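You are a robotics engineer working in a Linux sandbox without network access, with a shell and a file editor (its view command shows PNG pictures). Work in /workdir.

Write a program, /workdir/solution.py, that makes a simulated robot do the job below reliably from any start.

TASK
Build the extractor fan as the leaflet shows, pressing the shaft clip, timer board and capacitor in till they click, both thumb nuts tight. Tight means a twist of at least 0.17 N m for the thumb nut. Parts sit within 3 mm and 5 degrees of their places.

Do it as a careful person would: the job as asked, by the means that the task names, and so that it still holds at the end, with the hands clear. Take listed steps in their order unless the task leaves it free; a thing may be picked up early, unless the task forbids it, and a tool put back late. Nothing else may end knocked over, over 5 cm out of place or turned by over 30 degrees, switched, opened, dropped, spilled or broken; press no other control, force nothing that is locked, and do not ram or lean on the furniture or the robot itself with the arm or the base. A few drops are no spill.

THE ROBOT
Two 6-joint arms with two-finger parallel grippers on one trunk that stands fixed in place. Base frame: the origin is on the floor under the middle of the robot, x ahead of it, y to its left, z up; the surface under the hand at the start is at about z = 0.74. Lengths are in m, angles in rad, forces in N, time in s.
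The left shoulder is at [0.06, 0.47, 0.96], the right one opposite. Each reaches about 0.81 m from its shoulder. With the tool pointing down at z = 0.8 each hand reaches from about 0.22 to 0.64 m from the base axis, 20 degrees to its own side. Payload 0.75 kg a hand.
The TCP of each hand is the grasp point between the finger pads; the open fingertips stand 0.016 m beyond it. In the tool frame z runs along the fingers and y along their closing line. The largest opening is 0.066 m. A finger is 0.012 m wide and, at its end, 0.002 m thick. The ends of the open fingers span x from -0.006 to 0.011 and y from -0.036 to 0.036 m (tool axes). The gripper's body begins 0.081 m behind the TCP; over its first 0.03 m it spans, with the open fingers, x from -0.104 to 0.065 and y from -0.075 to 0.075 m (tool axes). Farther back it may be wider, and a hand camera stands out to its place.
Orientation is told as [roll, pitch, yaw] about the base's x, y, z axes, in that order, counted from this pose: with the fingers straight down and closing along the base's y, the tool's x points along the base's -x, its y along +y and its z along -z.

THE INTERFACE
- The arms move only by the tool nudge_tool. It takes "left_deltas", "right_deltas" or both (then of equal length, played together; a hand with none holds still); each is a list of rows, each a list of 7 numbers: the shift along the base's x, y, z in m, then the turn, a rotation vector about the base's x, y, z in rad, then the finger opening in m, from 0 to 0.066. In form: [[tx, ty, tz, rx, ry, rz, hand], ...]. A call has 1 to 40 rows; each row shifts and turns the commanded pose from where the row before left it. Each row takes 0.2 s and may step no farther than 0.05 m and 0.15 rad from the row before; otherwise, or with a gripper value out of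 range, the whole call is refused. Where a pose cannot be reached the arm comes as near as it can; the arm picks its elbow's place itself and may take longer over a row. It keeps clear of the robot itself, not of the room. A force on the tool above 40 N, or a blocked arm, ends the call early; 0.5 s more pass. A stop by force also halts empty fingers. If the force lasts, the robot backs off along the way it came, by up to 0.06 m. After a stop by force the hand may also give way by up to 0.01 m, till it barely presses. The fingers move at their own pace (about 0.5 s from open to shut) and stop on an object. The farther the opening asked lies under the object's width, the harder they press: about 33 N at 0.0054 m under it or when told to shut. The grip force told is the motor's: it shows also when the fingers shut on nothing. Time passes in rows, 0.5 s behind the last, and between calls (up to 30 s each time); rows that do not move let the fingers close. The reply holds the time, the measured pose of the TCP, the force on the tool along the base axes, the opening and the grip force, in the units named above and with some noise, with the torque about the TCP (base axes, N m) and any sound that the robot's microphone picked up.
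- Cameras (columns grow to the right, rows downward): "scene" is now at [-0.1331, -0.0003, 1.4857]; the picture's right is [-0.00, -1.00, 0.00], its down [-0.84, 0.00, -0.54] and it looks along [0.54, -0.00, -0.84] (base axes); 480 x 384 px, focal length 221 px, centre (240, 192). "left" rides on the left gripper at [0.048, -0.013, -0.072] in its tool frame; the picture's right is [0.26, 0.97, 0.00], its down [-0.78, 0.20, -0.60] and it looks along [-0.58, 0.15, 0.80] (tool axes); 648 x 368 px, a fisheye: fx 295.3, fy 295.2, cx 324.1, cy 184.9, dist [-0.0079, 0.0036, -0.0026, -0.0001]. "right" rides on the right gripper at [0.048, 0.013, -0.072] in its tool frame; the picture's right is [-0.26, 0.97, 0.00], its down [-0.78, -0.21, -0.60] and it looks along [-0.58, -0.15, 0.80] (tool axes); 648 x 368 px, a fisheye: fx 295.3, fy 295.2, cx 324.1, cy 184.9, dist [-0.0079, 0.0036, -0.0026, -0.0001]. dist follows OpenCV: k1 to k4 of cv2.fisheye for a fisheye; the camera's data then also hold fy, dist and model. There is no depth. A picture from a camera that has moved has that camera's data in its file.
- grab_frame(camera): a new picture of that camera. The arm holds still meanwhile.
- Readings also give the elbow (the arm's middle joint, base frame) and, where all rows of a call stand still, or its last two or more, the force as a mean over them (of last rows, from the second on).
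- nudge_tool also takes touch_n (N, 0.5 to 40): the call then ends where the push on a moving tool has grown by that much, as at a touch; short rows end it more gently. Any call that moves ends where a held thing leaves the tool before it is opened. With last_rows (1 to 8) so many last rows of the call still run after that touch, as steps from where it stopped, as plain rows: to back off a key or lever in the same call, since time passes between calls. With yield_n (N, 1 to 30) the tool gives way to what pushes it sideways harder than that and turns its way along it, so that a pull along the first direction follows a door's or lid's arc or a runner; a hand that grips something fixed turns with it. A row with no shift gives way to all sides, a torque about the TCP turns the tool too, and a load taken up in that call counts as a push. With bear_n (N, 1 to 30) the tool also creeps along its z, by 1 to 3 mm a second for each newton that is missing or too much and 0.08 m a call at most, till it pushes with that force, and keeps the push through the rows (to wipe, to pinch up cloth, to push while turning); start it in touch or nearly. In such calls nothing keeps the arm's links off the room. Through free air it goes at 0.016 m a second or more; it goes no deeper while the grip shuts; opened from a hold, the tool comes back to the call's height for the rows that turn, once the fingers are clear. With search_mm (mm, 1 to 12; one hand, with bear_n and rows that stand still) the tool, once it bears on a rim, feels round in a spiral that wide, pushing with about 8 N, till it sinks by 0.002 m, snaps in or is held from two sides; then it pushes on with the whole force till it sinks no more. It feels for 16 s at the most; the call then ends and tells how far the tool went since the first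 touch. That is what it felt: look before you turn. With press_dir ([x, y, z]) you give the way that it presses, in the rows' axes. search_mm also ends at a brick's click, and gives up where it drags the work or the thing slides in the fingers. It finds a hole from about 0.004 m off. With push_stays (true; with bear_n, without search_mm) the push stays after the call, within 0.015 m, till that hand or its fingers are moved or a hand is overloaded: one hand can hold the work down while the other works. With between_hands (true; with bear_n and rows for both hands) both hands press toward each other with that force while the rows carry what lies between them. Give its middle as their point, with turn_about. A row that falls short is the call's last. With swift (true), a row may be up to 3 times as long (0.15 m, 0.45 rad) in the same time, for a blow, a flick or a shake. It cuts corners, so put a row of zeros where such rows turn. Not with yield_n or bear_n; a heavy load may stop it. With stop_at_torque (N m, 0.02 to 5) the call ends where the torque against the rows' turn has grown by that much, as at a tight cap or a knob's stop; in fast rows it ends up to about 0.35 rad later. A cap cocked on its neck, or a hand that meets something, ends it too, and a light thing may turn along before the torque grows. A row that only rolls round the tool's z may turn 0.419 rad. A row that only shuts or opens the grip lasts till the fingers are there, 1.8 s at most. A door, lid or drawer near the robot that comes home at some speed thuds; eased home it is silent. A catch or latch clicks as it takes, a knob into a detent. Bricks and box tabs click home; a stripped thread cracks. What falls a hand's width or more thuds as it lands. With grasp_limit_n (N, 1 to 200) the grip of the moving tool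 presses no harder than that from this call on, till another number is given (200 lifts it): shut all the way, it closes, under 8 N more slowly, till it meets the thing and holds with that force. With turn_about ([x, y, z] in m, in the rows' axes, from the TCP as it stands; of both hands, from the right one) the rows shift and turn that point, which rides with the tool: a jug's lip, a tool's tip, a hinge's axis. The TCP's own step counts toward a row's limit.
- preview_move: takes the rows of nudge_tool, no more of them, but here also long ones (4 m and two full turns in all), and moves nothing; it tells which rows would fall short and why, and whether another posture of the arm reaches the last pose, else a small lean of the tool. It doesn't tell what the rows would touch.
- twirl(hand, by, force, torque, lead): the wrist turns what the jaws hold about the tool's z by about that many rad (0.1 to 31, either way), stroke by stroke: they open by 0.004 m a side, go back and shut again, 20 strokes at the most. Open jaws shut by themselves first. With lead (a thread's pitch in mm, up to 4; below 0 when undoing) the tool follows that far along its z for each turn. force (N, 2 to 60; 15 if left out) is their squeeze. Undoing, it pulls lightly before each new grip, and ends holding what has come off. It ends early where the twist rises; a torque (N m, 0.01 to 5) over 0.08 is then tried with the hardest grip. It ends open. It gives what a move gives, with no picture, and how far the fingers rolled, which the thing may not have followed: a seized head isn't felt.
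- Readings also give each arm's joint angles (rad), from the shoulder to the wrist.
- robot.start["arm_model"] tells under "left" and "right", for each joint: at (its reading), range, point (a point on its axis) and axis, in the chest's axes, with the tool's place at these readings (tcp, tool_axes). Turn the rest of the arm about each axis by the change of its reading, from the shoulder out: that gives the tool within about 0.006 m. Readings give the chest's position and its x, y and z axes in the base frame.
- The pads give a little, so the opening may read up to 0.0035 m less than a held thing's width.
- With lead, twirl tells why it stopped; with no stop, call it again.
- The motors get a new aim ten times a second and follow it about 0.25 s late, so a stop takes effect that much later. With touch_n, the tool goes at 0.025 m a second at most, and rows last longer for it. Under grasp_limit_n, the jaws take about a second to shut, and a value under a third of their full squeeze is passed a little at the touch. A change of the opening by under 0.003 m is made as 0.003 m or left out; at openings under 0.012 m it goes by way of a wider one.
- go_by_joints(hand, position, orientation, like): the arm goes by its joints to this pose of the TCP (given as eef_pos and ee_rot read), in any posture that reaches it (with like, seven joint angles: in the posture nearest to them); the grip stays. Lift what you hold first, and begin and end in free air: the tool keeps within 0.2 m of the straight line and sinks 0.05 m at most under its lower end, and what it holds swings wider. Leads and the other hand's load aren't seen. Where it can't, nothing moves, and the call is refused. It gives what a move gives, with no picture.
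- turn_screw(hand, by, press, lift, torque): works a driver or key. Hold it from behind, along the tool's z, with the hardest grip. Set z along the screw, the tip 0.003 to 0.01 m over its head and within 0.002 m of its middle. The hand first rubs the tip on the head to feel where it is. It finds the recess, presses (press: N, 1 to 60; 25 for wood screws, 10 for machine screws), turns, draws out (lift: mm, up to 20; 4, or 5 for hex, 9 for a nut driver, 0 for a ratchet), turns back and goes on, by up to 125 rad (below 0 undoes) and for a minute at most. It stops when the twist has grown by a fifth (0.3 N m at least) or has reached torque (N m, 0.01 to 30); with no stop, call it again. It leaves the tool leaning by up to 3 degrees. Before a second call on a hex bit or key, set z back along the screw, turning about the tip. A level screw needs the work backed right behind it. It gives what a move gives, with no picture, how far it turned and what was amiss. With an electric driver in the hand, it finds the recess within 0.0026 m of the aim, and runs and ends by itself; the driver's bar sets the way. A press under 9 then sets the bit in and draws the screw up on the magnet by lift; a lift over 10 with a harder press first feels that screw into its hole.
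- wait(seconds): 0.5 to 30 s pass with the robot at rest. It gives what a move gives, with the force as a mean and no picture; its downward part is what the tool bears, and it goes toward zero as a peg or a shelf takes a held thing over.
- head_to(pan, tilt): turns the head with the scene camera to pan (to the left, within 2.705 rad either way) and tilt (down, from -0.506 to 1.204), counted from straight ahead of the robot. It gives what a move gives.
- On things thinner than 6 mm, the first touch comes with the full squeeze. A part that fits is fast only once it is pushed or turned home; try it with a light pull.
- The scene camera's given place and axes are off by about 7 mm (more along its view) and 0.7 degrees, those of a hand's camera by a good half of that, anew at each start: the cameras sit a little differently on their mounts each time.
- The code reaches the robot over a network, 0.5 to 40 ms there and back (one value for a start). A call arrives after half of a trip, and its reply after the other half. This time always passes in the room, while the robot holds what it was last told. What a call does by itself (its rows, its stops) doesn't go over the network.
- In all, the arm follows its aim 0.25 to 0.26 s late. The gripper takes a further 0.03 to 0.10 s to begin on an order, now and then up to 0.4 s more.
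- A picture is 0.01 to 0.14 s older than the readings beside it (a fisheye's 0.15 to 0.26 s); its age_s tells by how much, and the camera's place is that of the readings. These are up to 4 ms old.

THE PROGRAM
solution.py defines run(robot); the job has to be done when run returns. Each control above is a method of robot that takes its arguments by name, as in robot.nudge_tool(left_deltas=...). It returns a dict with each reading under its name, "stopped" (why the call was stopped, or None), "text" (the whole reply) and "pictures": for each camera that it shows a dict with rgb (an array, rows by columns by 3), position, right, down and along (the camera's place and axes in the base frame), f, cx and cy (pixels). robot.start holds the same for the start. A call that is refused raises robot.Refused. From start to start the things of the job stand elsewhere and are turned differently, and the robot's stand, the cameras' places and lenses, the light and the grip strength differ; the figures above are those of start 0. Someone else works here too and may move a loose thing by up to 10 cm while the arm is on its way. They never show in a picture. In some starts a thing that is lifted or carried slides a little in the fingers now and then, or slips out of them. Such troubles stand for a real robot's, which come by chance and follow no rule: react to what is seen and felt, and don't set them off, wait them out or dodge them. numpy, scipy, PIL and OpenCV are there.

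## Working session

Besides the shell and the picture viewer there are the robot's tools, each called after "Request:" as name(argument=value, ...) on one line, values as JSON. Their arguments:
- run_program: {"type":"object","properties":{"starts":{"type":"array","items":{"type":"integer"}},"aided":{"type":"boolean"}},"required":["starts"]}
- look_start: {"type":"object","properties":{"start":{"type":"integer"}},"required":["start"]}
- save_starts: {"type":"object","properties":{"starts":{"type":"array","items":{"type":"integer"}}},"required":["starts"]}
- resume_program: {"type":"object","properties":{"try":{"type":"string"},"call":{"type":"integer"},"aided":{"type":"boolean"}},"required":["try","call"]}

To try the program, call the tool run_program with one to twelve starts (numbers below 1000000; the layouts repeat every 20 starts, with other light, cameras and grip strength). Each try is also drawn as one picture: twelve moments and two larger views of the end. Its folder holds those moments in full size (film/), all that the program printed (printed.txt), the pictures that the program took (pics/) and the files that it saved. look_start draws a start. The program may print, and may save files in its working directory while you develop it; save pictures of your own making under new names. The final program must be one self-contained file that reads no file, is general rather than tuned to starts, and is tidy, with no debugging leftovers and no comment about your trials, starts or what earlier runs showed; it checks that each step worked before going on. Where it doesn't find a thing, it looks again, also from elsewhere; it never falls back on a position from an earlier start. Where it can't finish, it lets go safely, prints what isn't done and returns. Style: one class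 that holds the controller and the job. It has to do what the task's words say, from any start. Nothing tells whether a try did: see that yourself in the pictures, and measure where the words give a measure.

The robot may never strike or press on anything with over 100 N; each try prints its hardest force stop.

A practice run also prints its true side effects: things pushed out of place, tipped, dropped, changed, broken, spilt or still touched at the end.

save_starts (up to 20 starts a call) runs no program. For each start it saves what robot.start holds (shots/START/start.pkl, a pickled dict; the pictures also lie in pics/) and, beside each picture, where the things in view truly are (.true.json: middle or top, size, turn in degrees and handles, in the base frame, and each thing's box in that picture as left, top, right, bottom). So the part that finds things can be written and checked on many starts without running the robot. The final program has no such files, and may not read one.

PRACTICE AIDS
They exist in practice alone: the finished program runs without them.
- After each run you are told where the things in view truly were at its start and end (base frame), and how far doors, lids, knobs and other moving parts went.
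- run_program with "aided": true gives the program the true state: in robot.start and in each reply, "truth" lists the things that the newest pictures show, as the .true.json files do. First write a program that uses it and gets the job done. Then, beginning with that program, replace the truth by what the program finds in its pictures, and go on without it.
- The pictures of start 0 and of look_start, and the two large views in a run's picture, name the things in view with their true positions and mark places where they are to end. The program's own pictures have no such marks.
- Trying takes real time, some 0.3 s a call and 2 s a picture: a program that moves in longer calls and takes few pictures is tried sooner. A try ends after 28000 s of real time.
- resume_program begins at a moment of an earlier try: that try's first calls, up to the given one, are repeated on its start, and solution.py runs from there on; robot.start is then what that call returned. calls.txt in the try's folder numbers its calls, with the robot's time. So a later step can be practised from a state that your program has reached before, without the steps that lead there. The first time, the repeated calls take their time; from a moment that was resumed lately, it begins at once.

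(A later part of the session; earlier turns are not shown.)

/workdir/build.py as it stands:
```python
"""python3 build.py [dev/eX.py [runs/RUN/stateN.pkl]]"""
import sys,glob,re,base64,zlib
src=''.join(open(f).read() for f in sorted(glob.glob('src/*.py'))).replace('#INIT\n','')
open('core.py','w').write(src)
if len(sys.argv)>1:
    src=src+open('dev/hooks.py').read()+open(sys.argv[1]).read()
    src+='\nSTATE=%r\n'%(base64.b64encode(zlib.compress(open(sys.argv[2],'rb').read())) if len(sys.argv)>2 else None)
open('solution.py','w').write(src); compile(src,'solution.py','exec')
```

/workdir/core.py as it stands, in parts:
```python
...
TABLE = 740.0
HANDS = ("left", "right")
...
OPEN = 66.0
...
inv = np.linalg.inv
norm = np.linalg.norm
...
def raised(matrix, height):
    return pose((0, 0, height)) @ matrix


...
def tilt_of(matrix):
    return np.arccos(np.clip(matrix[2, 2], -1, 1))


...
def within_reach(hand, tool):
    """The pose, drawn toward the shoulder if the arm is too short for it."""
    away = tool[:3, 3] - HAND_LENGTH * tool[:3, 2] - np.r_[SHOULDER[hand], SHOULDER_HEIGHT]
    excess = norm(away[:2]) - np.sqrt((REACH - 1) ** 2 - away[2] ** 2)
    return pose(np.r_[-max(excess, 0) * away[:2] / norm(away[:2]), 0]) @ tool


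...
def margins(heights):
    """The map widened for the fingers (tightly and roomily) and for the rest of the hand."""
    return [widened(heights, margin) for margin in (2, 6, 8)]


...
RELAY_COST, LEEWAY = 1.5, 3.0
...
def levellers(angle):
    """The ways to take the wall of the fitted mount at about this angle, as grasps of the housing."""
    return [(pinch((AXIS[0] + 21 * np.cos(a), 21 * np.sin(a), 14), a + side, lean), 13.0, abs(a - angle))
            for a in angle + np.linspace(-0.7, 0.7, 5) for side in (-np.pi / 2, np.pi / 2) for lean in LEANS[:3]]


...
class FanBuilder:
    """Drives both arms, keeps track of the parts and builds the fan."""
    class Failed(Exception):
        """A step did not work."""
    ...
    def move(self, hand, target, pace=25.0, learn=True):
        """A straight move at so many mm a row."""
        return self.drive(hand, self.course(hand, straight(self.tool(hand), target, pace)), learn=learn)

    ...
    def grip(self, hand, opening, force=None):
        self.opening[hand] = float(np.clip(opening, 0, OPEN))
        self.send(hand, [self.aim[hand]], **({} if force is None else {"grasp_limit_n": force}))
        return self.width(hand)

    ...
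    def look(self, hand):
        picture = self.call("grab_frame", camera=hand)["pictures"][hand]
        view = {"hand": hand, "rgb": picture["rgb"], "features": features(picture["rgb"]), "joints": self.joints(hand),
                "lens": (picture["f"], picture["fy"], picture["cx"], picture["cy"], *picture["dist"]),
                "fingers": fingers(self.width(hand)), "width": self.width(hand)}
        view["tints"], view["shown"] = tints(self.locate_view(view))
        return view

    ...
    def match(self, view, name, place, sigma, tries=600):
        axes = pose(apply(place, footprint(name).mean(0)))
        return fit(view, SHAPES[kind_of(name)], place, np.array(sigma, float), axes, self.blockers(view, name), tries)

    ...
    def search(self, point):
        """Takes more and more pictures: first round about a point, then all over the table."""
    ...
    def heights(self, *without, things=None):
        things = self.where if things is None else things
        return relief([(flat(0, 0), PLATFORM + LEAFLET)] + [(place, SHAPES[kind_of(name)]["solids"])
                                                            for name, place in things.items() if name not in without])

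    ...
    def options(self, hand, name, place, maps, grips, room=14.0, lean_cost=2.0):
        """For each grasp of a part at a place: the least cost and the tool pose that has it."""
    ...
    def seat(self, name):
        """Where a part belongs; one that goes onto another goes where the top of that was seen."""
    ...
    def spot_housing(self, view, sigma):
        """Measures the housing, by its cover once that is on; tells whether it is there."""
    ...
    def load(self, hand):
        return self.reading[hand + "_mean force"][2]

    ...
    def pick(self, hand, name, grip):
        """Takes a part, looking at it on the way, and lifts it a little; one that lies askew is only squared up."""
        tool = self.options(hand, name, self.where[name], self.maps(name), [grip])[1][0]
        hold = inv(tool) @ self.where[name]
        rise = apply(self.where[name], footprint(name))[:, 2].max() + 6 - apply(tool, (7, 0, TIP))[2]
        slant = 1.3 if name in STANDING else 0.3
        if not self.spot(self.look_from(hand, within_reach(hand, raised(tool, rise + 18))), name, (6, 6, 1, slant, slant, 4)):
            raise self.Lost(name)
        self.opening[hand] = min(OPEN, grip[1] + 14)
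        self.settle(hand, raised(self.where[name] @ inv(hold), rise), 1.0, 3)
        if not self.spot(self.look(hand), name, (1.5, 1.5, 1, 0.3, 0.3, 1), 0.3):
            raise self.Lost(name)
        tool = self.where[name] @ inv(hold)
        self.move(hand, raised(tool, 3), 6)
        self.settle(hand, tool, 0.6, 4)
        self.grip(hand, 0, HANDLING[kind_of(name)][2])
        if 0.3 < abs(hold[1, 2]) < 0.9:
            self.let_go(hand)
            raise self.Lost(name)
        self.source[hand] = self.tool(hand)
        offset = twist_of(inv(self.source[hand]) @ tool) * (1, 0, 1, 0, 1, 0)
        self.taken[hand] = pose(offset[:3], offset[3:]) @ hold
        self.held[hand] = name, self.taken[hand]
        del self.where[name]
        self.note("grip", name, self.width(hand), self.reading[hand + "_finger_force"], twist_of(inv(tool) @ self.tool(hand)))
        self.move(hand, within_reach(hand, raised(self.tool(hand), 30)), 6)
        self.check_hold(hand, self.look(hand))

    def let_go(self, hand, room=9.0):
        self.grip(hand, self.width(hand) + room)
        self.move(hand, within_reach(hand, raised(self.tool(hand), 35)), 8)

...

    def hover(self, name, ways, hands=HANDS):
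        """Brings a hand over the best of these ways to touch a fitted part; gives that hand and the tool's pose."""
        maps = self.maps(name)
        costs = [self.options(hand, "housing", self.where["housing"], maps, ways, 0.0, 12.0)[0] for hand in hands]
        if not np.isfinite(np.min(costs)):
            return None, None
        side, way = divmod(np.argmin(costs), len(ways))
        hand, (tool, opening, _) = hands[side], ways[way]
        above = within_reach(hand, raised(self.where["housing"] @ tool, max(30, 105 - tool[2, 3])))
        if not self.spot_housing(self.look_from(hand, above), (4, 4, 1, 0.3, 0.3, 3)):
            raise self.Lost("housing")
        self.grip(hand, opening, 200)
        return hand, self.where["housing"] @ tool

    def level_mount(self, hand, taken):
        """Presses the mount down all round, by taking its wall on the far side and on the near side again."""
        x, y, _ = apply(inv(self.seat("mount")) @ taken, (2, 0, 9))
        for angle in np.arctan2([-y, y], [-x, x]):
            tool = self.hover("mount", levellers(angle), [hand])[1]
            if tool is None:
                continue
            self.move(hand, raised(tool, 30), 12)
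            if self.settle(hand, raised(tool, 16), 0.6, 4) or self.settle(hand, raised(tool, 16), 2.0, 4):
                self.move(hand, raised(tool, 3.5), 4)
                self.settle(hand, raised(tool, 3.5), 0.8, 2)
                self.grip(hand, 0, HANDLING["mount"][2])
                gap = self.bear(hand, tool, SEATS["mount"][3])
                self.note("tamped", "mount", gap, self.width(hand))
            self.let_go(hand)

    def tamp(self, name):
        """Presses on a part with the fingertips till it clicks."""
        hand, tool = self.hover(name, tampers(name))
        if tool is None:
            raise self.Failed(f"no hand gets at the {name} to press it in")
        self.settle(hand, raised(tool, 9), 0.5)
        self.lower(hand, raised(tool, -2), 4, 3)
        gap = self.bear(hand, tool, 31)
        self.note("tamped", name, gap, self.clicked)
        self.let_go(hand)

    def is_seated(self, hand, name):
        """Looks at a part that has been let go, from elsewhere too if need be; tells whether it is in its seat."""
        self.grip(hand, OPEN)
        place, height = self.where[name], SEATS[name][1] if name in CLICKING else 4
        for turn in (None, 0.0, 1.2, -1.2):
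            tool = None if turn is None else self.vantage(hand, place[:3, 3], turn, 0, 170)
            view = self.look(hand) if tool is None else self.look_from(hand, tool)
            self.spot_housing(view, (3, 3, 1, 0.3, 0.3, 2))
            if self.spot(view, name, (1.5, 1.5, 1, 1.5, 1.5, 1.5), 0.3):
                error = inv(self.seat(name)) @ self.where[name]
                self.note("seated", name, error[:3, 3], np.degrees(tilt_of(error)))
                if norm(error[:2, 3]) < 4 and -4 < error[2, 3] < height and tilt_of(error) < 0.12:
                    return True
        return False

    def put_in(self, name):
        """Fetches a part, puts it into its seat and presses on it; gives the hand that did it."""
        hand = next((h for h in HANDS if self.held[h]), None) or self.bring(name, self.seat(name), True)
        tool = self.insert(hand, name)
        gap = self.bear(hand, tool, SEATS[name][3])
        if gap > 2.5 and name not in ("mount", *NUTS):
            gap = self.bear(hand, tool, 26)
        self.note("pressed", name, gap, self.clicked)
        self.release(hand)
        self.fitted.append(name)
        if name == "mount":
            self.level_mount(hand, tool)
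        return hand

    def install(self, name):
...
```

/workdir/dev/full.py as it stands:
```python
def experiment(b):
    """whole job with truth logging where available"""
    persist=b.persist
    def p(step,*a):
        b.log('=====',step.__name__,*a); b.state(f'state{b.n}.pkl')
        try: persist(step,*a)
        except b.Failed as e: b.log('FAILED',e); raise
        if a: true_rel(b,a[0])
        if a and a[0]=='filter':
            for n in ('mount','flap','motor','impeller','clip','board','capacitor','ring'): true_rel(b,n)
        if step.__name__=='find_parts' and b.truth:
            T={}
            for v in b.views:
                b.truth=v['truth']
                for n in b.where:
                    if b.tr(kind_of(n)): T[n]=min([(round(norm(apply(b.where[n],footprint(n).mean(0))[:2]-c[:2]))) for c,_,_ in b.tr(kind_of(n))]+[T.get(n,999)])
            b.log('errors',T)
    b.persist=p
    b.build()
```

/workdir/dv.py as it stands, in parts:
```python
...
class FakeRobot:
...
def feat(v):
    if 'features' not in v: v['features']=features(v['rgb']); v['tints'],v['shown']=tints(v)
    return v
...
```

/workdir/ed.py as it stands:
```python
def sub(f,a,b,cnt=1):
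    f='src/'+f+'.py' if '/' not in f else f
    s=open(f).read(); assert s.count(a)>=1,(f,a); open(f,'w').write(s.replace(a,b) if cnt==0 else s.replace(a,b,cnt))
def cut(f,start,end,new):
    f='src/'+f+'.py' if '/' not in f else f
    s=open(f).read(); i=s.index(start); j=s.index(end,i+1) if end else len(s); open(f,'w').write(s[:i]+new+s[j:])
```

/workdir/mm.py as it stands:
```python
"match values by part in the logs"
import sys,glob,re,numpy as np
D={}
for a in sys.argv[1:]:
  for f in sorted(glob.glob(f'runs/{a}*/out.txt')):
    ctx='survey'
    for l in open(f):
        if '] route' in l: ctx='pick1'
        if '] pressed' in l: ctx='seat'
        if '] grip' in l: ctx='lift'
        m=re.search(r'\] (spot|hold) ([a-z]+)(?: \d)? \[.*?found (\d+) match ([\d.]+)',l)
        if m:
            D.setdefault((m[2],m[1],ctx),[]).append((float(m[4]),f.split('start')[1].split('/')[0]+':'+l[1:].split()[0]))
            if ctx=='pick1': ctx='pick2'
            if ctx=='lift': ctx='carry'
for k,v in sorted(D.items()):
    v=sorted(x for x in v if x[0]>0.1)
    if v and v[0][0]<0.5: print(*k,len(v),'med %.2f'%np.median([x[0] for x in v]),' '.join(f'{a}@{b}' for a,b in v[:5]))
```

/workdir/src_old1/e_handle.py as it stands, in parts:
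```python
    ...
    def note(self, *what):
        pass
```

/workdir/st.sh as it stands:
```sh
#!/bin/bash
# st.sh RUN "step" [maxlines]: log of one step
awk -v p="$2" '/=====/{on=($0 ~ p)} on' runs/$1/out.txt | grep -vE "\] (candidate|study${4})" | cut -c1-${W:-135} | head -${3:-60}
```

```bash
cd /workdir && cat sm.py && python3 sm.py 039 && python3 mm.py 039
```

```text
"python3 sm.py RUNPREFIX... : summary of runs"
import sys,glob,re,numpy as np
EXP={'mount':(-22,0,12.6),'flap':(-48.9,64.1,35),'motor':(-22,0,27),'impeller':(-22,0,36),'clip':(-22,0,47.6),'board':(65.5,-34,35),'capacitor':(60,26,31),'ring':(-22,0,57.3),'filter':(-22,0,60),'cover':(0,0,66.3)}
def nums(s): return [float(x) for x in re.findall(r'-?(?:\d+\.?\d*(?:e-?\d+)?|inf)',s)]
def one(d):
    L=open(d+'/out.txt').read().split('\n'); out=[]; step=''; T={}; info={}; hy={'left':[],'right':[]}; hand='left'; tw={}
    for l in L:
        m=re.match(r'\[(\d+) (\d+)s\] +(.*)',l)
        if not m:
            if l.strip(): out.append('   '+l[:170])
            continue
        n,t,s=m.groups(); w=s.split()
        if w[0]=='=====': step=' '.join(w[2:]) or w[1]
        elif w[0]=='TRUE' and w[1] in EXP:
            x=nums(s); e=np.array(x[:3])-EXP[w[1]]; T[w[1]]=(np.linalg.norm(e),x[4],x[3])
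        elif w[0]=='errors' and max(nums(re.sub(r'nut \d','',s)))>10: out.append(s)
        elif w[0]=='stand': out.append(f'[{n}] '+s[:s.rindex('[')])
        elif w[0]=='route':
            hand='left' if ' left ' in s else 'right'
            if w[-1]=='False': info.setdefault(step,[]).append('relay')
        elif w[0]=='hold' and 'hold' not in prev and 'grip' in prev: hy[hand].append(nums(s[s.index('['):])[1])
        elif w[0] in('LOST','FAILED','no','NOT','SLID','slipped') or s.startswith('found again'): out.append(f'[{n}] {step}: {s[:110]}')
        elif w[0]=='!!' and not s.endswith("None ['heard: snap']"): out.append(f'[{n}] {step}: {s[:130]}')
        elif w[0]=='inserted' and np.any(nums(s[s.index('['):])[:2]): info.setdefault(step,[]).append('peck')
        elif w[0] in('pressed','tamped'): info.setdefault(step,[]).append(w[0][0]+'%.0f'%nums(re.sub(r'nut \d','',s))[0]+('*' if 'snap' in s or 'True' in s else ''))
        elif w[0]=='inhand':
            x=nums(re.sub(r'nut \d','',s)); e=np.array(x[3:6])
            if (abs(e[2])>2.2 or abs(x[1]-x[2])>3.5) and w[1]!='housing': info.setdefault(step,[]).append('E%.0f/%.0f'%(e[2],x[2]-x[1]))
        elif w[0]=='seated':
            x=nums(re.sub(r'nut \d','',s))
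            if np.linalg.norm(x[:3])>3 or x[3]>4: info.setdefault(step,[]).append('S%.0f/%.0f'%(np.linalg.norm(x[:3]),x[3]))
        elif w[0]=='misfit':
            v=nums(re.sub(r'nut \d','',s))[0]
            if v>0.9: info.setdefault(step,[]).append('M%.1f'%v)
        elif w[0]=='tightened': info.setdefault(step,[]).append('T'+w[-1]+'@%.0f'%tw.get(step,0))
        elif w[0]=='turn': tw[step]=float(w[3])
        elif w[0]=='cpu': out.append(f'{n} calls {t}s cpu {w[1]}')
        if w[0] in('grip','hold','route'): prev=w[0]
    seen={}
    for o in out: seen.setdefault(re.sub(r'[-\d.]+','',o),[]).append(o)
    out=[v[0]+(f' x{len(v)}' if len(v)>1 else '') for v in seen.values()][:14]
    info={k:[x for x in v if x!='peck']+([f"peck{v.count('peck')}"] if 'peck' in v else []) for k,v in info.items()}
    print('##',d.split('/')[-1]); print(*out,sep='\n')
    print(' '.join(f"{k[:4] if k[:3]!='nut' else k}:{','.join(v)}" for k,v in info.items()))
    print('true',' '.join(f"{k[:4]} {v[0]:.1f}/{v[1]:.0f}"+(f'/yaw{v[2]:.0f}' if k in('flap','board') and abs((v[2]+180)%360-180)>2 else '') for k,v in T.items() if v[0]>1.7 or v[1]>1 or k in('flap','board') and abs((v[2]+180)%360-180)>2),'| holdy',*[f'{np.median(v):.1f}' for v in hy.values() if v])
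for a in sys.argv[1:]:
    for d in sorted(glob.glob(f'runs/{a}*')): one(d)
## 039_start107
[64] stand [315. -30.] -105.0 [] 17.16 
[296] impeller: !! nudge_tool stopped in row 8 (left hand): the held thing left the tool; the commanded pose is now the measured one ['stopped in 
[296] impeller: LOST impeller
[298] impeller: found again impeller [-13.74  39.61   0.23]
[478] board: SLID board
[578] ring: SLID ring
[669] cover: !! nudge_tool stopped in row 7 (right hand): the held thing left the tool; the commanded pose is now the measured one ['stopped in
[669] cover: LOST cover
[671] cover: found again cover [-1.23 -1.22  0.59]
1095 calls 1843s cpu 128.23
moun:p-0,t2 flap:p-1,S4/1,S4/1 moto:p-3 impe:p-0 clip:p-0,t1* boar:E7/1,E2/1,p2*,peck1 capa:relay,p0* ring:p-0 filt:p0 cove:p0 nut 1:p1,T0.34@39 nut 2:p-2,T0.3@39
true moun 1.7/2 clip 1.7/0 | holdy 0.0 0.0
## 039_start114
errors {'housing': 10, 'cover': 9, 'board': 12, 'flap': 10, 'ring': 12, 'impeller': 13, 'filter': 6, 'capacitor': 8, 'mount': 9, 'clip': 12, 'nut 1': 11, 'nut 2': 14, 'motor': 11, 'holder': 11}
[60] stand [315.  30.] 90.0 [] 12.87 
[390] board: SLID board
[489] ring: !! nudge_tool stopped in row 10 (left hand): the held thing left the tool; the commanded pose is now the measured one ['heard: thu
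[489] ring: LOST ring
[491] ring: found again ring [16.12 56.23  0.75]
961 calls 1635s cpu 125.39
moun:E-2/0,p-1,t1 flap:E-2/-0,E-2/-0,p-0 moto:E-3/1,E-3/1,p-3 impe:p0 clip:p2* boar:p3* capa:relay,p1* ring:p0 filt:p-0 cove:p-0 nut 1:p-0,T0.29@38 nut 2:E-2/-1,p1,T0.35@38
true moun 1.5/5 capa 1.8/1 | holdy 0.4 -0.2
## 039_start116
[72] stand [315.  60.] -105.0 ['mount'] 13.77 
[377] clip: SLID clip
1009 calls 1748s cpu 152.59
moun:p-1,t3 flap:p-1 moto:p-4 impe:p-0 clip:E-1/5,E-1/-4,E-1/-5,p0* boar:p0* capa:relay,relay,p-0* ring:p-0 filt:p-0 cove:p-0 nut 1:p0,T0.35@38 nut 2:p-1,T0.31@38
true moun 1.7/3 | holdy -0.1 0.3
## 039_start117
[64] stand [394.07  39.54] -177.88 [] 18.16 
[206] motor: LOST motor
[208] motor: found again motor [ 30.11 -86.6    0.09]
[324] clip: SLID clip x2
989 calls 1683s cpu 132.21
moun:relay,p-1,t1 flap:p-1 moto:p-0 impe:p0 clip:E-3/5,p0* boar:p-1* capa:relay,p1* ring:relay,p-0 filt:p-0 cove:p0 nut 1:p0,T0.29@38 nut 2:p-0,T0.32@38
true moun 1.7/3 flap 1.9/0 impe 1.8/0 ring 1.8/0 filt 2.7/0 | holdy 0.0 -0.0
## 039_start118
[67] stand [315.  90.] -120.0 ['nut 2'] 24.47 
[102] place_housing: !! nudge_tool stopped in row 8 (left hand): the held thing left the tool; the commanded pose is now the measured one ['heard: thud
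[102] place_housing: LOST housing
[104] place_housing: found again housing [ 4.83  2.03 -0.1 ]
[104] stand [315.  90.] -120.0 [] 20.46 
[151] mount: LOST mount
[153] mount: found again mount [70.42 -1.85 -0.03]
[171] mount: SLID mount
[525] capacitor: SLID capacitor
1088 calls 1830s cpu 162.36
moun:p-1,t2 flap:E6/-0,E6/-1,p3,S3/1 moto:p-3 impe:p0 clip:p1,t2* boar:p0* capa:relay,relay,p0* ring:p-0 filt:p-0 cove:p0 nut 1:relay,E3/-3,E3/-2,p2,T0.29@39 nut 2:p-2,T0.29@38
true moun 1.9/4 | holdy 0.3 -0.0
## 039_start119
[66] stand [315.  60.] -105.0 [] 17.05 
[375] clip: SLID clip
[505] capacitor: SLID capacitor
1037 calls 1760s cpu 129.64
moun:p-1,t0,t1 flap:p0 moto:p-3 impe:p-0 clip:E-2/5,E-1/-5,E-1/-5,p-0* boar:E2/0,p1* capa:relay,relay,p-0* ring:p-0 filt:p-0 cove:relay,E-2/1,p0 nut 1:p1,T0.33@38 nut 2:p-1,T0.25@39
true  | holdy 0.1 0.0
board hold carry 14 med 0.51 0.26@116:433 0.27@107:476 0.41@114:388 0.48@118:456 0.49@107:456
board spot seat 6 med 0.53 0.49@114:415 0.52@107:497 0.52@118:486 0.54@116:451 0.58@117:411
capacitor hold carry 21 med 0.85 0.37@118:523 0.61@107:513 0.62@119:484 0.71@117:427 0.72@114:429
capacitor hold lift 15 med 0.83 0.47@118:500 0.62@119:503 0.68@107:511 0.74@116:488 0.74@119:482
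clip hold carry 12 med 0.73 0.45@117:326 0.52@116:387 0.54@116:379 0.6@119:385 0.68@114:347
clip hold lift 6 med 0.58 0.44@116:375 0.48@119:373 0.56@117:322 0.6@114:338 0.8@107:360
motor hold carry 12 med 0.52 0.39@107:259 0.44@118:297 0.47@119:283 0.48@107:252 0.5@118:309
mount spot seat 6 med 0.54 0.45@114:167 0.52@116:193 0.54@107:170 0.54@118:218 0.6@119:188
nut hold carry 26 med 0.51 0.25@118:936 0.28@118:750 0.28@118:760 0.3@119:888 0.32@107:935
nut spot seat 12 med 0.50 0.43@119:906 0.46@116:888 0.46@118:775 0.46@118:955 0.49@107:960
ring hold carry 13 med 0.74 0.32@107:576 0.62@117:526 0.67@117:516 0.72@114:507 0.74@116:552
```

```bash
cd /workdir && grep -h "TRUE mount" runs/039*/out.txt | cut -c1-70; grep -h "TRUE mount" runs/03[015]*/out.txt | cut -c1-60 | awk '{print $(NF-2),$(NF-1),$NF}' | tr '\n' ';'; cat > t69.py <<'EOF'
from ds import *
for run in sorted(glob.glob('runs/039*')):
    st=pickle.load(open(sorted(glob.glob(run+'/state*.pkl'),key=lambda f:int(f.split('state')[1][:-4]))[3],'rb'))
    b=FanBuilder(FakeRobot(116)); b.where=st['where']; b.fitted=st['fitted']
    for lee in (0,3):
        maps=margins(b.heights('mount')-lee)
        print(run[-3:],b.fitted,lee,[[round(float(b.options(h,'housing',b.where['housing'],maps,levellers(a),0.,12.)[0].min()),1) for a in np.arange(8)*np.pi/4] for h in HANDS])
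EOF
python3 t69.py
```

```text
[170 343s] TRUE mount [-22.65  -0.2   13.  ] 150 2 H (array([323., -31
[654 1018s] TRUE mount [-23.61  -0.47  13.  ] 149 2 H (array([319., -3
[167 355s] TRUE mount [-21.37   1.24  15.  ] -34 6 H (array([300.,  34
[577 929s] TRUE mount [-21.41   0.24  14.  ] -33 5 H (array([299.,  37
[193 420s] TRUE mount [-22.81  -0.37  14.  ] 188 3 H (array([333.,  58
[626 1042s] TRUE mount [-22.85   0.2   14.  ] 188 3 H (array([331.,  5
[146 301s] TRUE mount [-23.4    0.31  14.  ] 244 3 H (array([390.,  31
[594 952s] TRUE mount [-22.6    0.67  14.  ] 243 3 H (array([388.,  30
[218 427s] TRUE mount [-21.6    0.85  14.  ] 299 4 H (array([321.,  82
[669 1071s] TRUE mount [-21.94   1.33  14.  ] 299 4 H (array([320.,  8
[188 385s] TRUE mount [-21.53   0.47  13.  ] -65 0 H (array([321.,  56
[632 1013s] TRUE mount [-22.47   0.13  13.  ] -65 0 H (array([320.,  5
4 H (array([;2 H (array([;0 H (array(;0 H (array(;2 H (array;2 H (array;0 H (array(;0 H (array(;1 H (array;0 H (arra;1 H (array([304;0 H (array(;0 H (array;2 H (array([318;0 H (array(;0 H (array([;0 H (array(;0 H (array;0 H (array;0 H (array;0 H (array(;1 H (array;1 H (arra;107 ['mount'] 0 [[inf, 1.9, 0.7, 0.0, 0.7, 1.7, inf, inf], [inf, 1.7, 0.7, 0.1, 0.8, 1.7, inf, inf]]
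107 ['mount'] 3 [[1.0, 1.1, 0.5, 0.0, 0.7, 1.1, 1.0, 1.0], [1.1, 1.0, 0.7, 0.1, 0.8, 1.0, 1.0, 1.0]]
114 ['mount'] 0 [[inf, 1.4, 1.0, 0.5, 1.2, 1.8, inf, 1.7], [inf, 2.2, 0.7, 0.6, 1.3, 1.8, inf, 1.7]]
114 ['mount'] 3 [[1.0, 1.0, 0.7, 0.4, 0.6, 1.0, 1.0, 1.0], [1.0, 1.0, 0.5, 0.5, 0.6, 1.0, 1.0, 1.1]]
116 ['mount'] 0 [[inf, 1.5, 0.7, 0.0, 0.7, 1.7, inf, inf], [inf, 2.7, inf, 3.8, 5.9, inf, inf, inf]]
116 ['mount'] 3 [[1.0, 1.1, 0.5, 0.0, 0.7, 1.1, 1.0, 1.0], [1.9, 1.9, 2.6, 2.3, 5.9, inf, 1.8, 2.1]]
117 ['mount', 'flap'] 0 [[inf, 1.7, 0.8, 0.1, 0.8, 1.7, inf, 1.9], [inf, inf, 1.4, 0.7, 1.4, 4.5, inf, inf]]
117 ['mount', 'flap'] 3 [[1.0, 1.0, 0.8, 0.1, 0.8, 1.0, 1.0, 1.1], [inf, inf, 1.4, 0.7, 1.4, 4.5, inf, 2.3]]
118 ['mount'] 0 [[1.8, 1.8, 0.7, 0.0, 0.7, 1.7, inf, 1.6], [inf, inf, inf, inf, inf, inf, inf, inf]]
118 ['mount'] 3 [[1.0, 1.0, 0.7, 0.0, 0.4, 1.0, 1.0, 1.0], [3.8, inf, 4.3, 3.4, inf, inf, inf, inf]]
119 ['mount'] 0 [[inf, 1.8, 0.7, 0.0, 0.7, 1.7, 1.1, inf], [inf, inf, 3.7, 3.1, 3.3, inf, inf, inf]]
119 ['mount'] 3 [[1.4, 1.1, 0.5, 0.0, 0.4, 1.1, 1.1, 1.0], [2.0, 2.3, 1.5, 3.1, 3.3, inf, 3.0, 2.2]]
```

```bash
cd /workdir && cat > /tmp/e.py <<'EOF'
from ed import *
sub('f_job','''    def hover(self, name, ways, hands=HANDS):''','''    def hover(self, name, ways):''')
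sub('f_job','''        maps = self.maps(name)
        costs = [self.options(hand, "housing", self.where["housing"], maps, ways, 0.0, 12.0)[0] for hand in hands]''','''        maps = margins(self.heights(name) - LEEWAY)
        costs = [self.options(hand, "housing", self.where["housing"], maps, ways, 0.0, 12.0)[0] for hand in HANDS]''')
sub('f_job','hands[side], ways[way]','HANDS[side], ways[way]')
sub('f_job','''    def level_mount(self, hand, taken):
        """Presses the mount down all round, by taking its wall on the far side and on the near side again."""''','''    def level_mount(self, taken):
        """Presses the mount down all round, by its wall on the far side and the near side; gives the last hand used."""''')
sub('f_job','''            tool = self.hover("mount", levellers(angle), [hand])[1]
            if tool is None:
                continue
''','''            hand, tool = self.hover("mount", levellers(angle))
''')
sub('f_job','''            self.let_go(hand)

    def tamp''','''            self.let_go(hand)
        return hand

    def tamp''')
sub('f_job','''            return None, None
''','''            raise self.Failed(f"no hand gets at the {name} to press it in")
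''')
sub('f_job','''        if tool is None:
            raise self.Failed(f"no hand gets at the {name} to press it in")
        self.settle''','''        self.settle''')
sub('f_job','''        if name == "mount":
            self.level_mount(hand, tool)
        return hand
''','''        return self.level_mount(tool) if name == "mount" else hand
''')
sub('cc_parts','21 * np.cos(a), 21 * np.sin(a), 14), a + side, lean), 13.0, abs(a - angle))\n            for a in angle + np.linspace(-0.7, 0.7, 5)','20.5 * np.cos(a), 20.5 * np.sin(a), 14), a + side, lean), 12.5, 3 * abs(a - angle))\n            for a in angle + np.linspace(-1.5, 1.5, 11)')
EOF
PYTHONPATH=. python3 /tmp/e.py && python3 build.py dev/full.py && python3 t69.py | grep " 3 \[" ; grep -h "seated mount" runs/039*/out.txt | cut -c1-70; ls -la runs/039_start114/*.pkl | tail -4
cat > t70.py <<'EOF'
from ds import *
for run in sorted(glob.glob('runs/039*')):
    b,V=load(run[5:]); o=[]
    for v in V:
        if 'mount' in v['fitted'] and 'impeller' not in v['fitted']:
            b.where=v['where']; b.held=v['held']; b.fitted=v['fitted']; T=b.seat('mount'); b.note=lambda *a:0
            if norm(T[:3,3]-v['camera'][:3,3])<230 and b.spot_housing(feat(v),(3,3,1,.3,.3,2)):
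                T=b.seat('mount'); f=b.match(v,'mount',T,(1,1,1.5,5,5,1)); t=[t['tilt'] for t in v['truth'] if 'mount' in t['name']]
                o.append((round(f['found']),round(float(f['match']),2),round(float(np.degrees(tilt_of(inv(T)@f['place']))),1),round(float(f['change'][2]),1),t))
    print(run[-3:],o)
EOF
python3 t70.py
```

```text
107 ['mount'] 3 [[1.0, 1.1, 0.5, 0.0, 0.0, 1.1, 1.0, 1.0], [1.1, 1.0, 1.0, 0.0, 0.1, 1.0, 1.0, 1.0]]
114 ['mount'] 3 [[1.0, 1.0, 1.0, 0.0, 0.6, 1.0, 1.0, 1.0], [1.0, 1.0, 0.5, 0.1, 0.6, 1.0, 1.0, 1.1]]
116 ['mount'] 3 [[1.0, 1.1, 0.5, 0.0, 0.0, 1.1, 1.0, 1.0], [1.9, 2.4, 1.6, 3.5, 4.8, 3.3, 2.4, 2.3]]
117 ['mount', 'flap'] 3 [[1.0, 1.0, 0.9, 0.1, 0.9, 1.0, 1.0, 1.1], [1.6, 3.1, 2.4, 0.7, 2.5, 5.0, 4.7, 4.4]]
118 ['mount'] 3 [[1.0, 1.0, 0.6, 0.0, 1.0, 1.0, 1.0, 1.0], [6.4, 4.8, inf, 4.3, 6.1, 6.6, inf, 3.0]]
119 ['mount'] 3 [[1.0, 1.1, 0.1, 0.0, 0.0, 1.1, 1.0, 1.0], [1.8, 2.4, 1.5, 3.1, 4.9, 2.6, 2.4, 1.5]]
[170 343s] seated mount [-0.86 -0.82  0.1 ] 1.4
[167 355s] seated mount [ 0.22 -1.09  0.06] 0.46
[193 420s] seated mount [-0.07  0.35 -0.27] 0.23
[146 301s] seated mount [-0.78  0.36 -0.14] 1.43
[218 427s] seated mount [-0.15  1.19  0.54] 0.6
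[188 385s] seated mount [ 0.16 -0.02 -0.27] 0.6
-rw-r--r-- 1 agent agent    32557 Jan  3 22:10 runs/039_start114/state961.pkl
-rw-r--r-- 1 agent agent 31927703 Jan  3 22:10 runs/039_start114/views.pkl
-rw-r--r-- 1 agent agent 16039908 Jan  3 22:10 runs/039_start114/views2.pkl
-rw-r--r-- 1 agent agent        5 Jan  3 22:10 runs/039_start114/views3.pkl
107 [(63, 0.58, 3.3, 0.9, [4]), (59, 0.57, 2.1, 0.2, [2]), (54, 0.85, 2.5, 1.0, [2]), (52, 0.76, 2.0, 0.9, [2]), (54, 0.82, 2.1, 0.7, [2]), (42, 0.62, 2.7, -0.0, [2]), (36, 0.62, 4.6, 0.5, [2]), (61, 0.64, 5.3, -0.6, [2]), (0, 0.0, 0.0, 0.0, [2]), (0, 0.0, 0.0, 0.0, [2])]
114 [(78, 0.71, 4.8, 1.3, [6]), (67, 0.64, 5.4, 1.7, [6]), (75, 0.78, 5.9, 0.7, [6]), (81, 0.81, 6.0, 1.1, [6]), (42, 0.58, 4.6, 0.3, [6]), (30, 0.52, 1.8, -0.5, [6]), (61, 0.62, 3.9, 1.2, [5]), (0, 0.0, 0.0, 0.0, [5]), (0, 0.0, 0.0, 0.0, [5])]
116 [(79, 0.68, 2.3, 0.8, [3]), (65, 0.58, 2.2, 0.7, [3]), (0, 0.0, 0.0, 0.0, [3]), (0, 0.0, 0.0, 0.0, [3]), (19, 0.93, 1.4, 0.5, [3]), (40, 0.64, 1.6, 0.1, [3]), (37, 0.51, 2.4, 0.4, [3]), (61, 0.63, 4.8, 0.7, [3]), (0, 0.0, 0.0, 0.0, [3]), (0, 0.0, 0.0, 0.0, [3])]
117 [(65, 0.71, 3.2, -0.0, [4]), (61, 0.67, 3.6, -0.1, [3]), (15, 0.75, 1.5, 0.8, [3]), (21, 0.87, 2.6, 0.9, [3]), (34, 0.79, 2.6, 1.0, [3]), (0, 0.0, 0.0, 0.0, [3]), (0, 0.0, 0.0, 0.0, [3]), (0, 0.0, 0.0, 0.0, [3]), (46, 0.69, 2.7, 0.9, [3]), (43, 0.62, 2.2, 0.5, [3]), (52, 0.76, 1.7, 0.7, [3]), (0, 0.0, 0.0, 0.0, [3]), (0, 0.0, 0.0, 0.0, [3]), (0, 0.0, 0.0, 0.0, [3]), (0, 0.0, 0.0, 0.0, [3]), (0, 0.0, 0.0, 0.0, [3])]
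118 [(79, 0.7, 4.7, 1.0, [4]), (74, 0.7, 4.3, 1.2, [4]), (47, 0.79, 2.5, 0.4, [4]), (63, 0.8, 3.4, 0.8, [4]), (68, 0.79, 5.7, 0.7, [4]), (49, 0.69, 7.6, 0.1, [4]), (51, 0.74, 6.2, 0.8, [4]), (57, 0.61, 3.3, 0.4, [4]), (0, 0.0, 0.0, 0.0, [4]), (0, 0.0, 0.0, 0.0, [4])]
119 [(66, 0.61, 2.9, 0.5, [3]), (63, 0.67, 0.8, 0.1, [1]), (54, 0.59, 0.7, -0.0, [0]), (37, 0.89, 0.3, -0.1, [0]), (30, 0.95, 0.6, -0.1, [0]), (40, 0.93, 0.2, -0.1, [0]), (0, 0.0, 0.0, 0.0, [0]), (0, 0.0, 0.0, 0.0, [0]), (13, 0.65, 0.4, -0.1, [0]), (39, 0.68, 3.1, 0.3, [0]), (22, 0.42, 1.3, 0.3, [0]), (42, 0.58, 1.5, 0.2, [0]), (21, 0.86, 2.6, 0.3, [0]), (0, 0.0, 0.0, 0.0, [0])]
```

```bash
cd /workdir && cat > /tmp/e.py <<'EOF'
from ed import *
cut('f_job','    def level_mount','            self.move(hand, raised(tool, 30), 12)','''    def look_back(self, hand):
        """Lifts the empty hand clear of the fan, opens it and takes a picture."""
        tool = self.tool(hand)
        if tool[2, 3] < TABLE + 105:
            self.move(hand, within_reach(hand, raised(tool, TABLE + 110 - tool[2, 3])), 10)
        self.grip(hand, OPEN)
        return self.look(hand)

    def level_mount(self, hand):
        """Presses the mount down by its wall, where it stands highest, till it is level; gives the last hand used."""
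        for _ in range(5):
            view = self.look_back(hand)
            self.spot_housing(view, (3, 3, 1, 0.3, 0.3, 2))
            found = self.match(view, "mount", self.seat("mount"), (1, 1, 1.5, 5, 5, 1))
            error = inv(self.seat("mount")) @ found["place"]
            self.note("level", "mount", found)
            if found["match"] < 0.35 or (tilt_of(error) < 0.026 and error[2, 3] < 1):
                break
            hand, tool = self.hover("mount", levellers(np.arctan2(-error[1, 2], -error[0, 2])))
''')
sub('f_job','self.level_mount(tool)','self.level_mount(hand)')
sub('f_job','''        self.grip(hand, OPEN)
        place, height''','''        place, height''')
sub('f_job','view = self.look(hand) if tool is None else','view = self.look_back(hand) if tool is None else')
EOF
PYTHONPATH=. python3 /tmp/e.py && python3 build.py dev/full.py; W=150 ./st.sh 039_start107 "install board" 60 | grep -v "lower\|bear"; W=150 ./st.sh 039_start118 "install flap" 60 | grep -v "lower"
```

```text
[408 676s] ===== install board
[408 676s] route board right 1 2.75 [261.15 -78.92 746.11] True
[410 681s] spot board [-4.01  0.46  0.31] [ 0.07 -1.86 -1.3 ] found 66 match 0.60
[413 683s] spot board [ 0.39 -0.63  0.27] [-0.01 -0.17 -0.3 ] found 66 match 0.61
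[419 691s] grip board 0.9 29.2 [-0.16 -0.4  -0.64  0.    0.    0.  ]
[421 693s] hold board [ 0.88 -0.26  0.35] [ 0.03  0.18 -0.13] found 33 match 0.64 slid [ 1.22 -0.07 -0.83] [ 0.    0.12 -0.06] found 32 match 0.64
[421 693s] inhand board below tcp 32.1 tilt 2 1.74 err [0.   0.   0.75] w 0.9
[423 697s] hold board [ 0.98 -0.26  0.41] [ 0.1   0.95 -0.08] found 29 match 0.57 slid [ 1.28 -0.07 -0.65] [-0.    1.06 -0.01] found 29 match 0.58
[423 697s] inhand board below tcp 30.77 tilt 0 0.78 err [ 0.45  0.36 -0.41] w 0.9
[423 697s] spot housing [-0.99 -0.99 -0.45] [-0.27  0.1   0.2 ] found 240 match 0.91
[431 705s] hold board [ 0.85 -0.26  0.33] [ 0.03  0.38 -0.06] found 27 match 0.53 slid [ 1.16 -0.07 -0.69] [-0.01  0.67  0.  ] found 27 match 0.53
[431 705s] inhand board below tcp 30.66 tilt 0 0.63 err [ 1.71  1.51 -0.52] w 0.9
[431 705s] spot housing [1.17 1.44 0.86] [ 0.13 -0.21 -0.05] found 185 match 0.90
[454 734s] inserted board [0. 0. 0.] 19.55
[456 735s] hold board [1.1  0.62 0.98] [0.08 0.18 0.19] found 26 match 0.49 slid [0.35 0.17 4.46] [0.01 1.02 0.06] found 27 match 0.53
[456 735s] inhand board below tcp 38.41 tilt 0 0.68 err [-0.32  0.61  6.72] w 0.9
[456 735s] spot housing [-0.89  0.17  0.16] [ 0.   -0.03 -0.1 ] found 198 match 0.90
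[474 758s] inserted board [0. 0. 0.] 6.94
[476 761s] hold board [ 0.92 -0.19  0.41] [ 0.04  0.41 -0.07] found 14 match 0.27 slid [0.23 0.19 4.71] [0.01 1.31 0.06] found 26 match 0.52
[478 763s] hold again board [ 0.96 -0.24  0.41] [ 0.09  0.87 -0.08] found 20 match 0.39 slid [ 0.1  -0.01  0.05] [-0.02 -0.32 -0.03] found 32 match 0.
[478 763s] SLID board
[478 763s] inhand board below tcp 37.95 tilt 0 0.88 err [-3.19 -1.64  2.4 ] w 0.9
[478 763s] spot housing [-1.47 -1.81 -0.11] [-0.04  0.03  0.16] found 193 match 0.92
[490 778s] inserted board [0.81 0.59 0.  ] 3.21
[492 781s]   !! nudge_tool None ['heard: snap']
[493 783s] pressed board 1.99 True
[497 787s] spot housing [ 0.59 -0.15 -0.09] [-0.02  0.03  0.06] found 279 match 0.89
[497 787s] spot board [-0.8  -0.43 -0.05] [ 0.11  0.47 -0.08] found 57 match 0.52
[497 787s] seated board [ 0.48 -0.58  1.95] 0.69
[497 787s] TRUE board [ 65.15 -34.32  35.  ] 0 0 H (array([319., -37., 782.]), -106.0)
[218 427s] ===== install flap
[218 427s] route flap left 4 2.97 [394.69  99.42 744.28] True
[220 431s] spot flap [-1.01 -1.3  -0.01] [-0.12  0.26 -0.33] found 51 match 0.80
[224 435s] spot flap [-0.28  0.62 -0.28] [ 0.04 -0.09 -0.27] found 53 match 0.76
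[230 442s] grip flap 1.9 31.1 [-0.12 -0.15 -0.23  0.    0.   -0.01]
[232 444s] hold flap [-0.07  0.25 -0.1 ] [-0.05 -0.06  0.01] found 47 match 0.86 slid [-0.24  0.16 -1.49] [-0.13 -0.43  0.01] found 48 match 0.87
[232 444s] inhand flap below tcp 37.26 tilt 1 0.7 err [ 0.    0.   -0.55] w 1.9
[234 450s] hold flap [-0.05 -0.01  0.08] [-0.29  0.01 -0.21] found 47 match 0.85 slid [-0.32  0.11  1.47] [-0.2   0.4  -0.15] found 48 match 0.87
[234 450s] inhand flap below tcp 44.3 tilt 2 1.62 err [0.04 0.89 6.33] w 1.9
[234 450s] spot housing [-0.02 -0.04 -0.7 ] [-0.09  0.1  -0.13] found 179 match 0.89
[247 464s] hold flap [0.02 0.01 0.02] [-0.09  0.05 -0.01] found 43 match 0.79 slid [ 2.01 -0.03  3.47] [-0.12 -0.1  -0.08] found 52 match 0.93
[247 464s] inhand flap below tcp 44.21 tilt 1 0.47 err [0.54 1.08 6.27] w 1.9
[247 464s] spot housing [ 0.07 -0.2   0.08] [0.01 0.05 0.08] found 161 match 0.83
[265 489s] inserted flap [0. 0. 0.] 9.53
[266 490s] bear 6.0 [-0.61 -0.4   9.62] [1.28, -1.18, 3.18]
[267 492s] bear 8 [ 0.11 -0.49  9.53] [0.13, -0.36, 7.98]
[268 493s] bear 8 [-1.01  0.08  9.53] [0.91, -1.7, 5.74]
[270 496s] bear 6.0 [-0.51  0.29  9.43] [-0.96, 1.28, 6.75]
[271 498s] bear 12.0 [-0.41  0.2   9.43] [-1.74, 2.11, 15.33]
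[272 499s] bear 18.0 [-0.61  0.19  8.33] [-0.62, 0.18, 18.87]
[273 501s] bear 24.0 [-0.19  0.21  6.33] [-0.44, -1.26, 21.69]
[274 502s] bear 26 [-0.19  0.29  3.53] [-0.93, 0.87, 27.73]
[275 504s] bear 26 [-0.28  0.31  2.93] [1.31, -0.9, 25.43]
[276 505s] bear 26 [-0.28  0.21  2.73] [-2.32, 2.4, 29.73]
[277 506s] pressed flap 2.73 False
[281 511s] spot housing [-0.4   0.09  0.18] [ 0.02  0.07 -0.3 ] found 208 match 0.88
[281 511s] spot flap [-0.16 -0.36  0.13] [ 0.34  0.39 -0.14] found 44 match 0.71
[281 511s] seated flap [ 0.39 -0.04  3.36] 0.54
[281 511s] TRUE flap [-48.97  63.44  35.  ] 0 0 H (array([321.,  82., 782.]), -122.0)
```

```bash
cd /workdir && cat > t71.py <<'EOF'
import glob,re
D={};S={}
for f in sorted(glob.glob('runs/02[4-9]*/out.txt')+glob.glob('runs/03*/out.txt')):
    seq={}; z={}
    for l in open(f):
        m=re.search(r'inserted ([a-z]+(?: \d)?) \[.*\] (-?[\d.]+)',l)
        if m: seq.setdefault(m[1],[]).append(round(float(m[2])))
        if '] grip ' in l: z={}
        m=re.search(r'inhand ([a-z]+)(?: \d)? below tcp (-?[\d.]+) tilt (\d+) ([\d.]+) err \[(.*)\]',l)
        if m:
            if m[1] in z and abs(float(m[2])-z[m[1]])>2.8: S.setdefault(m[1],[]).append((f.split('start')[1][:-8],round(float(m[2])-z[m[1]],1),m[3],m[5].split()[-1]))
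            z[m[1]]=float(m[2])
    for k,v in seq.items(): D.setdefault(k.split()[0],[]).append('>'.join(map(str,v)))
for k,v in D.items(): print(k,*v)
for k,v in S.items():
    if k!='capacitor': print(k,v)
EOF
python3 t71.py
```

```text
mount 2 4 3 1 1 -1 3 2 2 4 0 1 1 2 1 4 2 0 1 2 1 3 -1 2 -1 1 1 -1 1
flap 15 0 24 2 0 27 2 0 -2 0 1 -1 10 -1 0 16 0 11 0 -1 0 30 0 -1 -1 10 12
motor -1 0 0 -1 0 -1 -1 -1 -1 1 -1 0 13 0 0 -1 -1 -2 0 -2 0 -2 1 -1 0 -1 0
impeller 0 1 0 0 0 0 0 0 0 0 0 0 0 0 0 0 0 0 0 1 0 0 0 0 0 1 0
clip 2 1 1 3 1 3 1 0 3 1 1 1 9>2 3 1 2 1 2 1 2 2 3 2 1 2 2
board 1 1 2 9 1 2 2 -2 1 2 1 0 0 6>7>7>7>7>4 0 1 1 1 0 0 20>7>3 4 1 0 1 2
capacitor 10 7 11 10 12 10 11 10 10 10 10 9 9 11 10 10 10 11 10 10 9 11 11 8
ring 0 0 0 0 0 0 0 0 0 0 0 0 0 0 2 0 0 0 0 0 0 0 0 0
filter 0 -1 0 0 0 0 0 0 0 0 0 0 0 0 0 0 0 -1 0 0 0 0 0 0
cover 0 0 0 0 0 0 0 0 0 0 0 0 0 1 0 0 0 0 0 0 0 0 1 0
nut 1 -2 0 0 1 2 0 1 1 0 1 1 -1 -1 -1 0 0 0 0 0 0 0 -1 -1 0 -2 0 -2 -1 -1 1 -1 0 -1 1 -1 0 1 0 -1 0 0 2 -2 1 -1
housing [('15', 4.0, '1', '0.84')]
impeller [('15', 4.7, '0', '0.8')]
flap [('5', 3.5, '1', '3.38'), ('8', 28.6, '1', '-0.17'), ('101', 5.3, '1', '5.02'), ('114', -3.0, '1', '-2.42'), ('118', 7.0, '2', '6.33')]
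nut [('5', 3.0, '0', '1.5'), ('11', 3.1, '0', '3.04')]
clip [('8', -3.0, '1', '-0.74'), ('8', -4.2, '0', '-3.21'), ('8', -30.2, '0', '-33.32')]
board [('11', -3.1, '1', '-3.52'), ('11', -29.5, '1', '-33.05'), ('15', 4.6, '2', '5.18'), ('101', 6.8, '2', '0.74'), ('107', 7.7, '0', '6.72')]
cover [('11', -4.4, '0', '-0.07'), ('101', 3.0, '0', '0.89')]
mount [('8', 27.0, '3', '-0.29'), ('118', 3.4, '4', '-0.3')]
motor [('8', -31.5, '0', '-32.62')]
ring [('15', 3.0, '1', '1.08'), ('114', -2.9, '1', '-1.52')]
filter [('15', -3.7, '0', '-0.33')]
```

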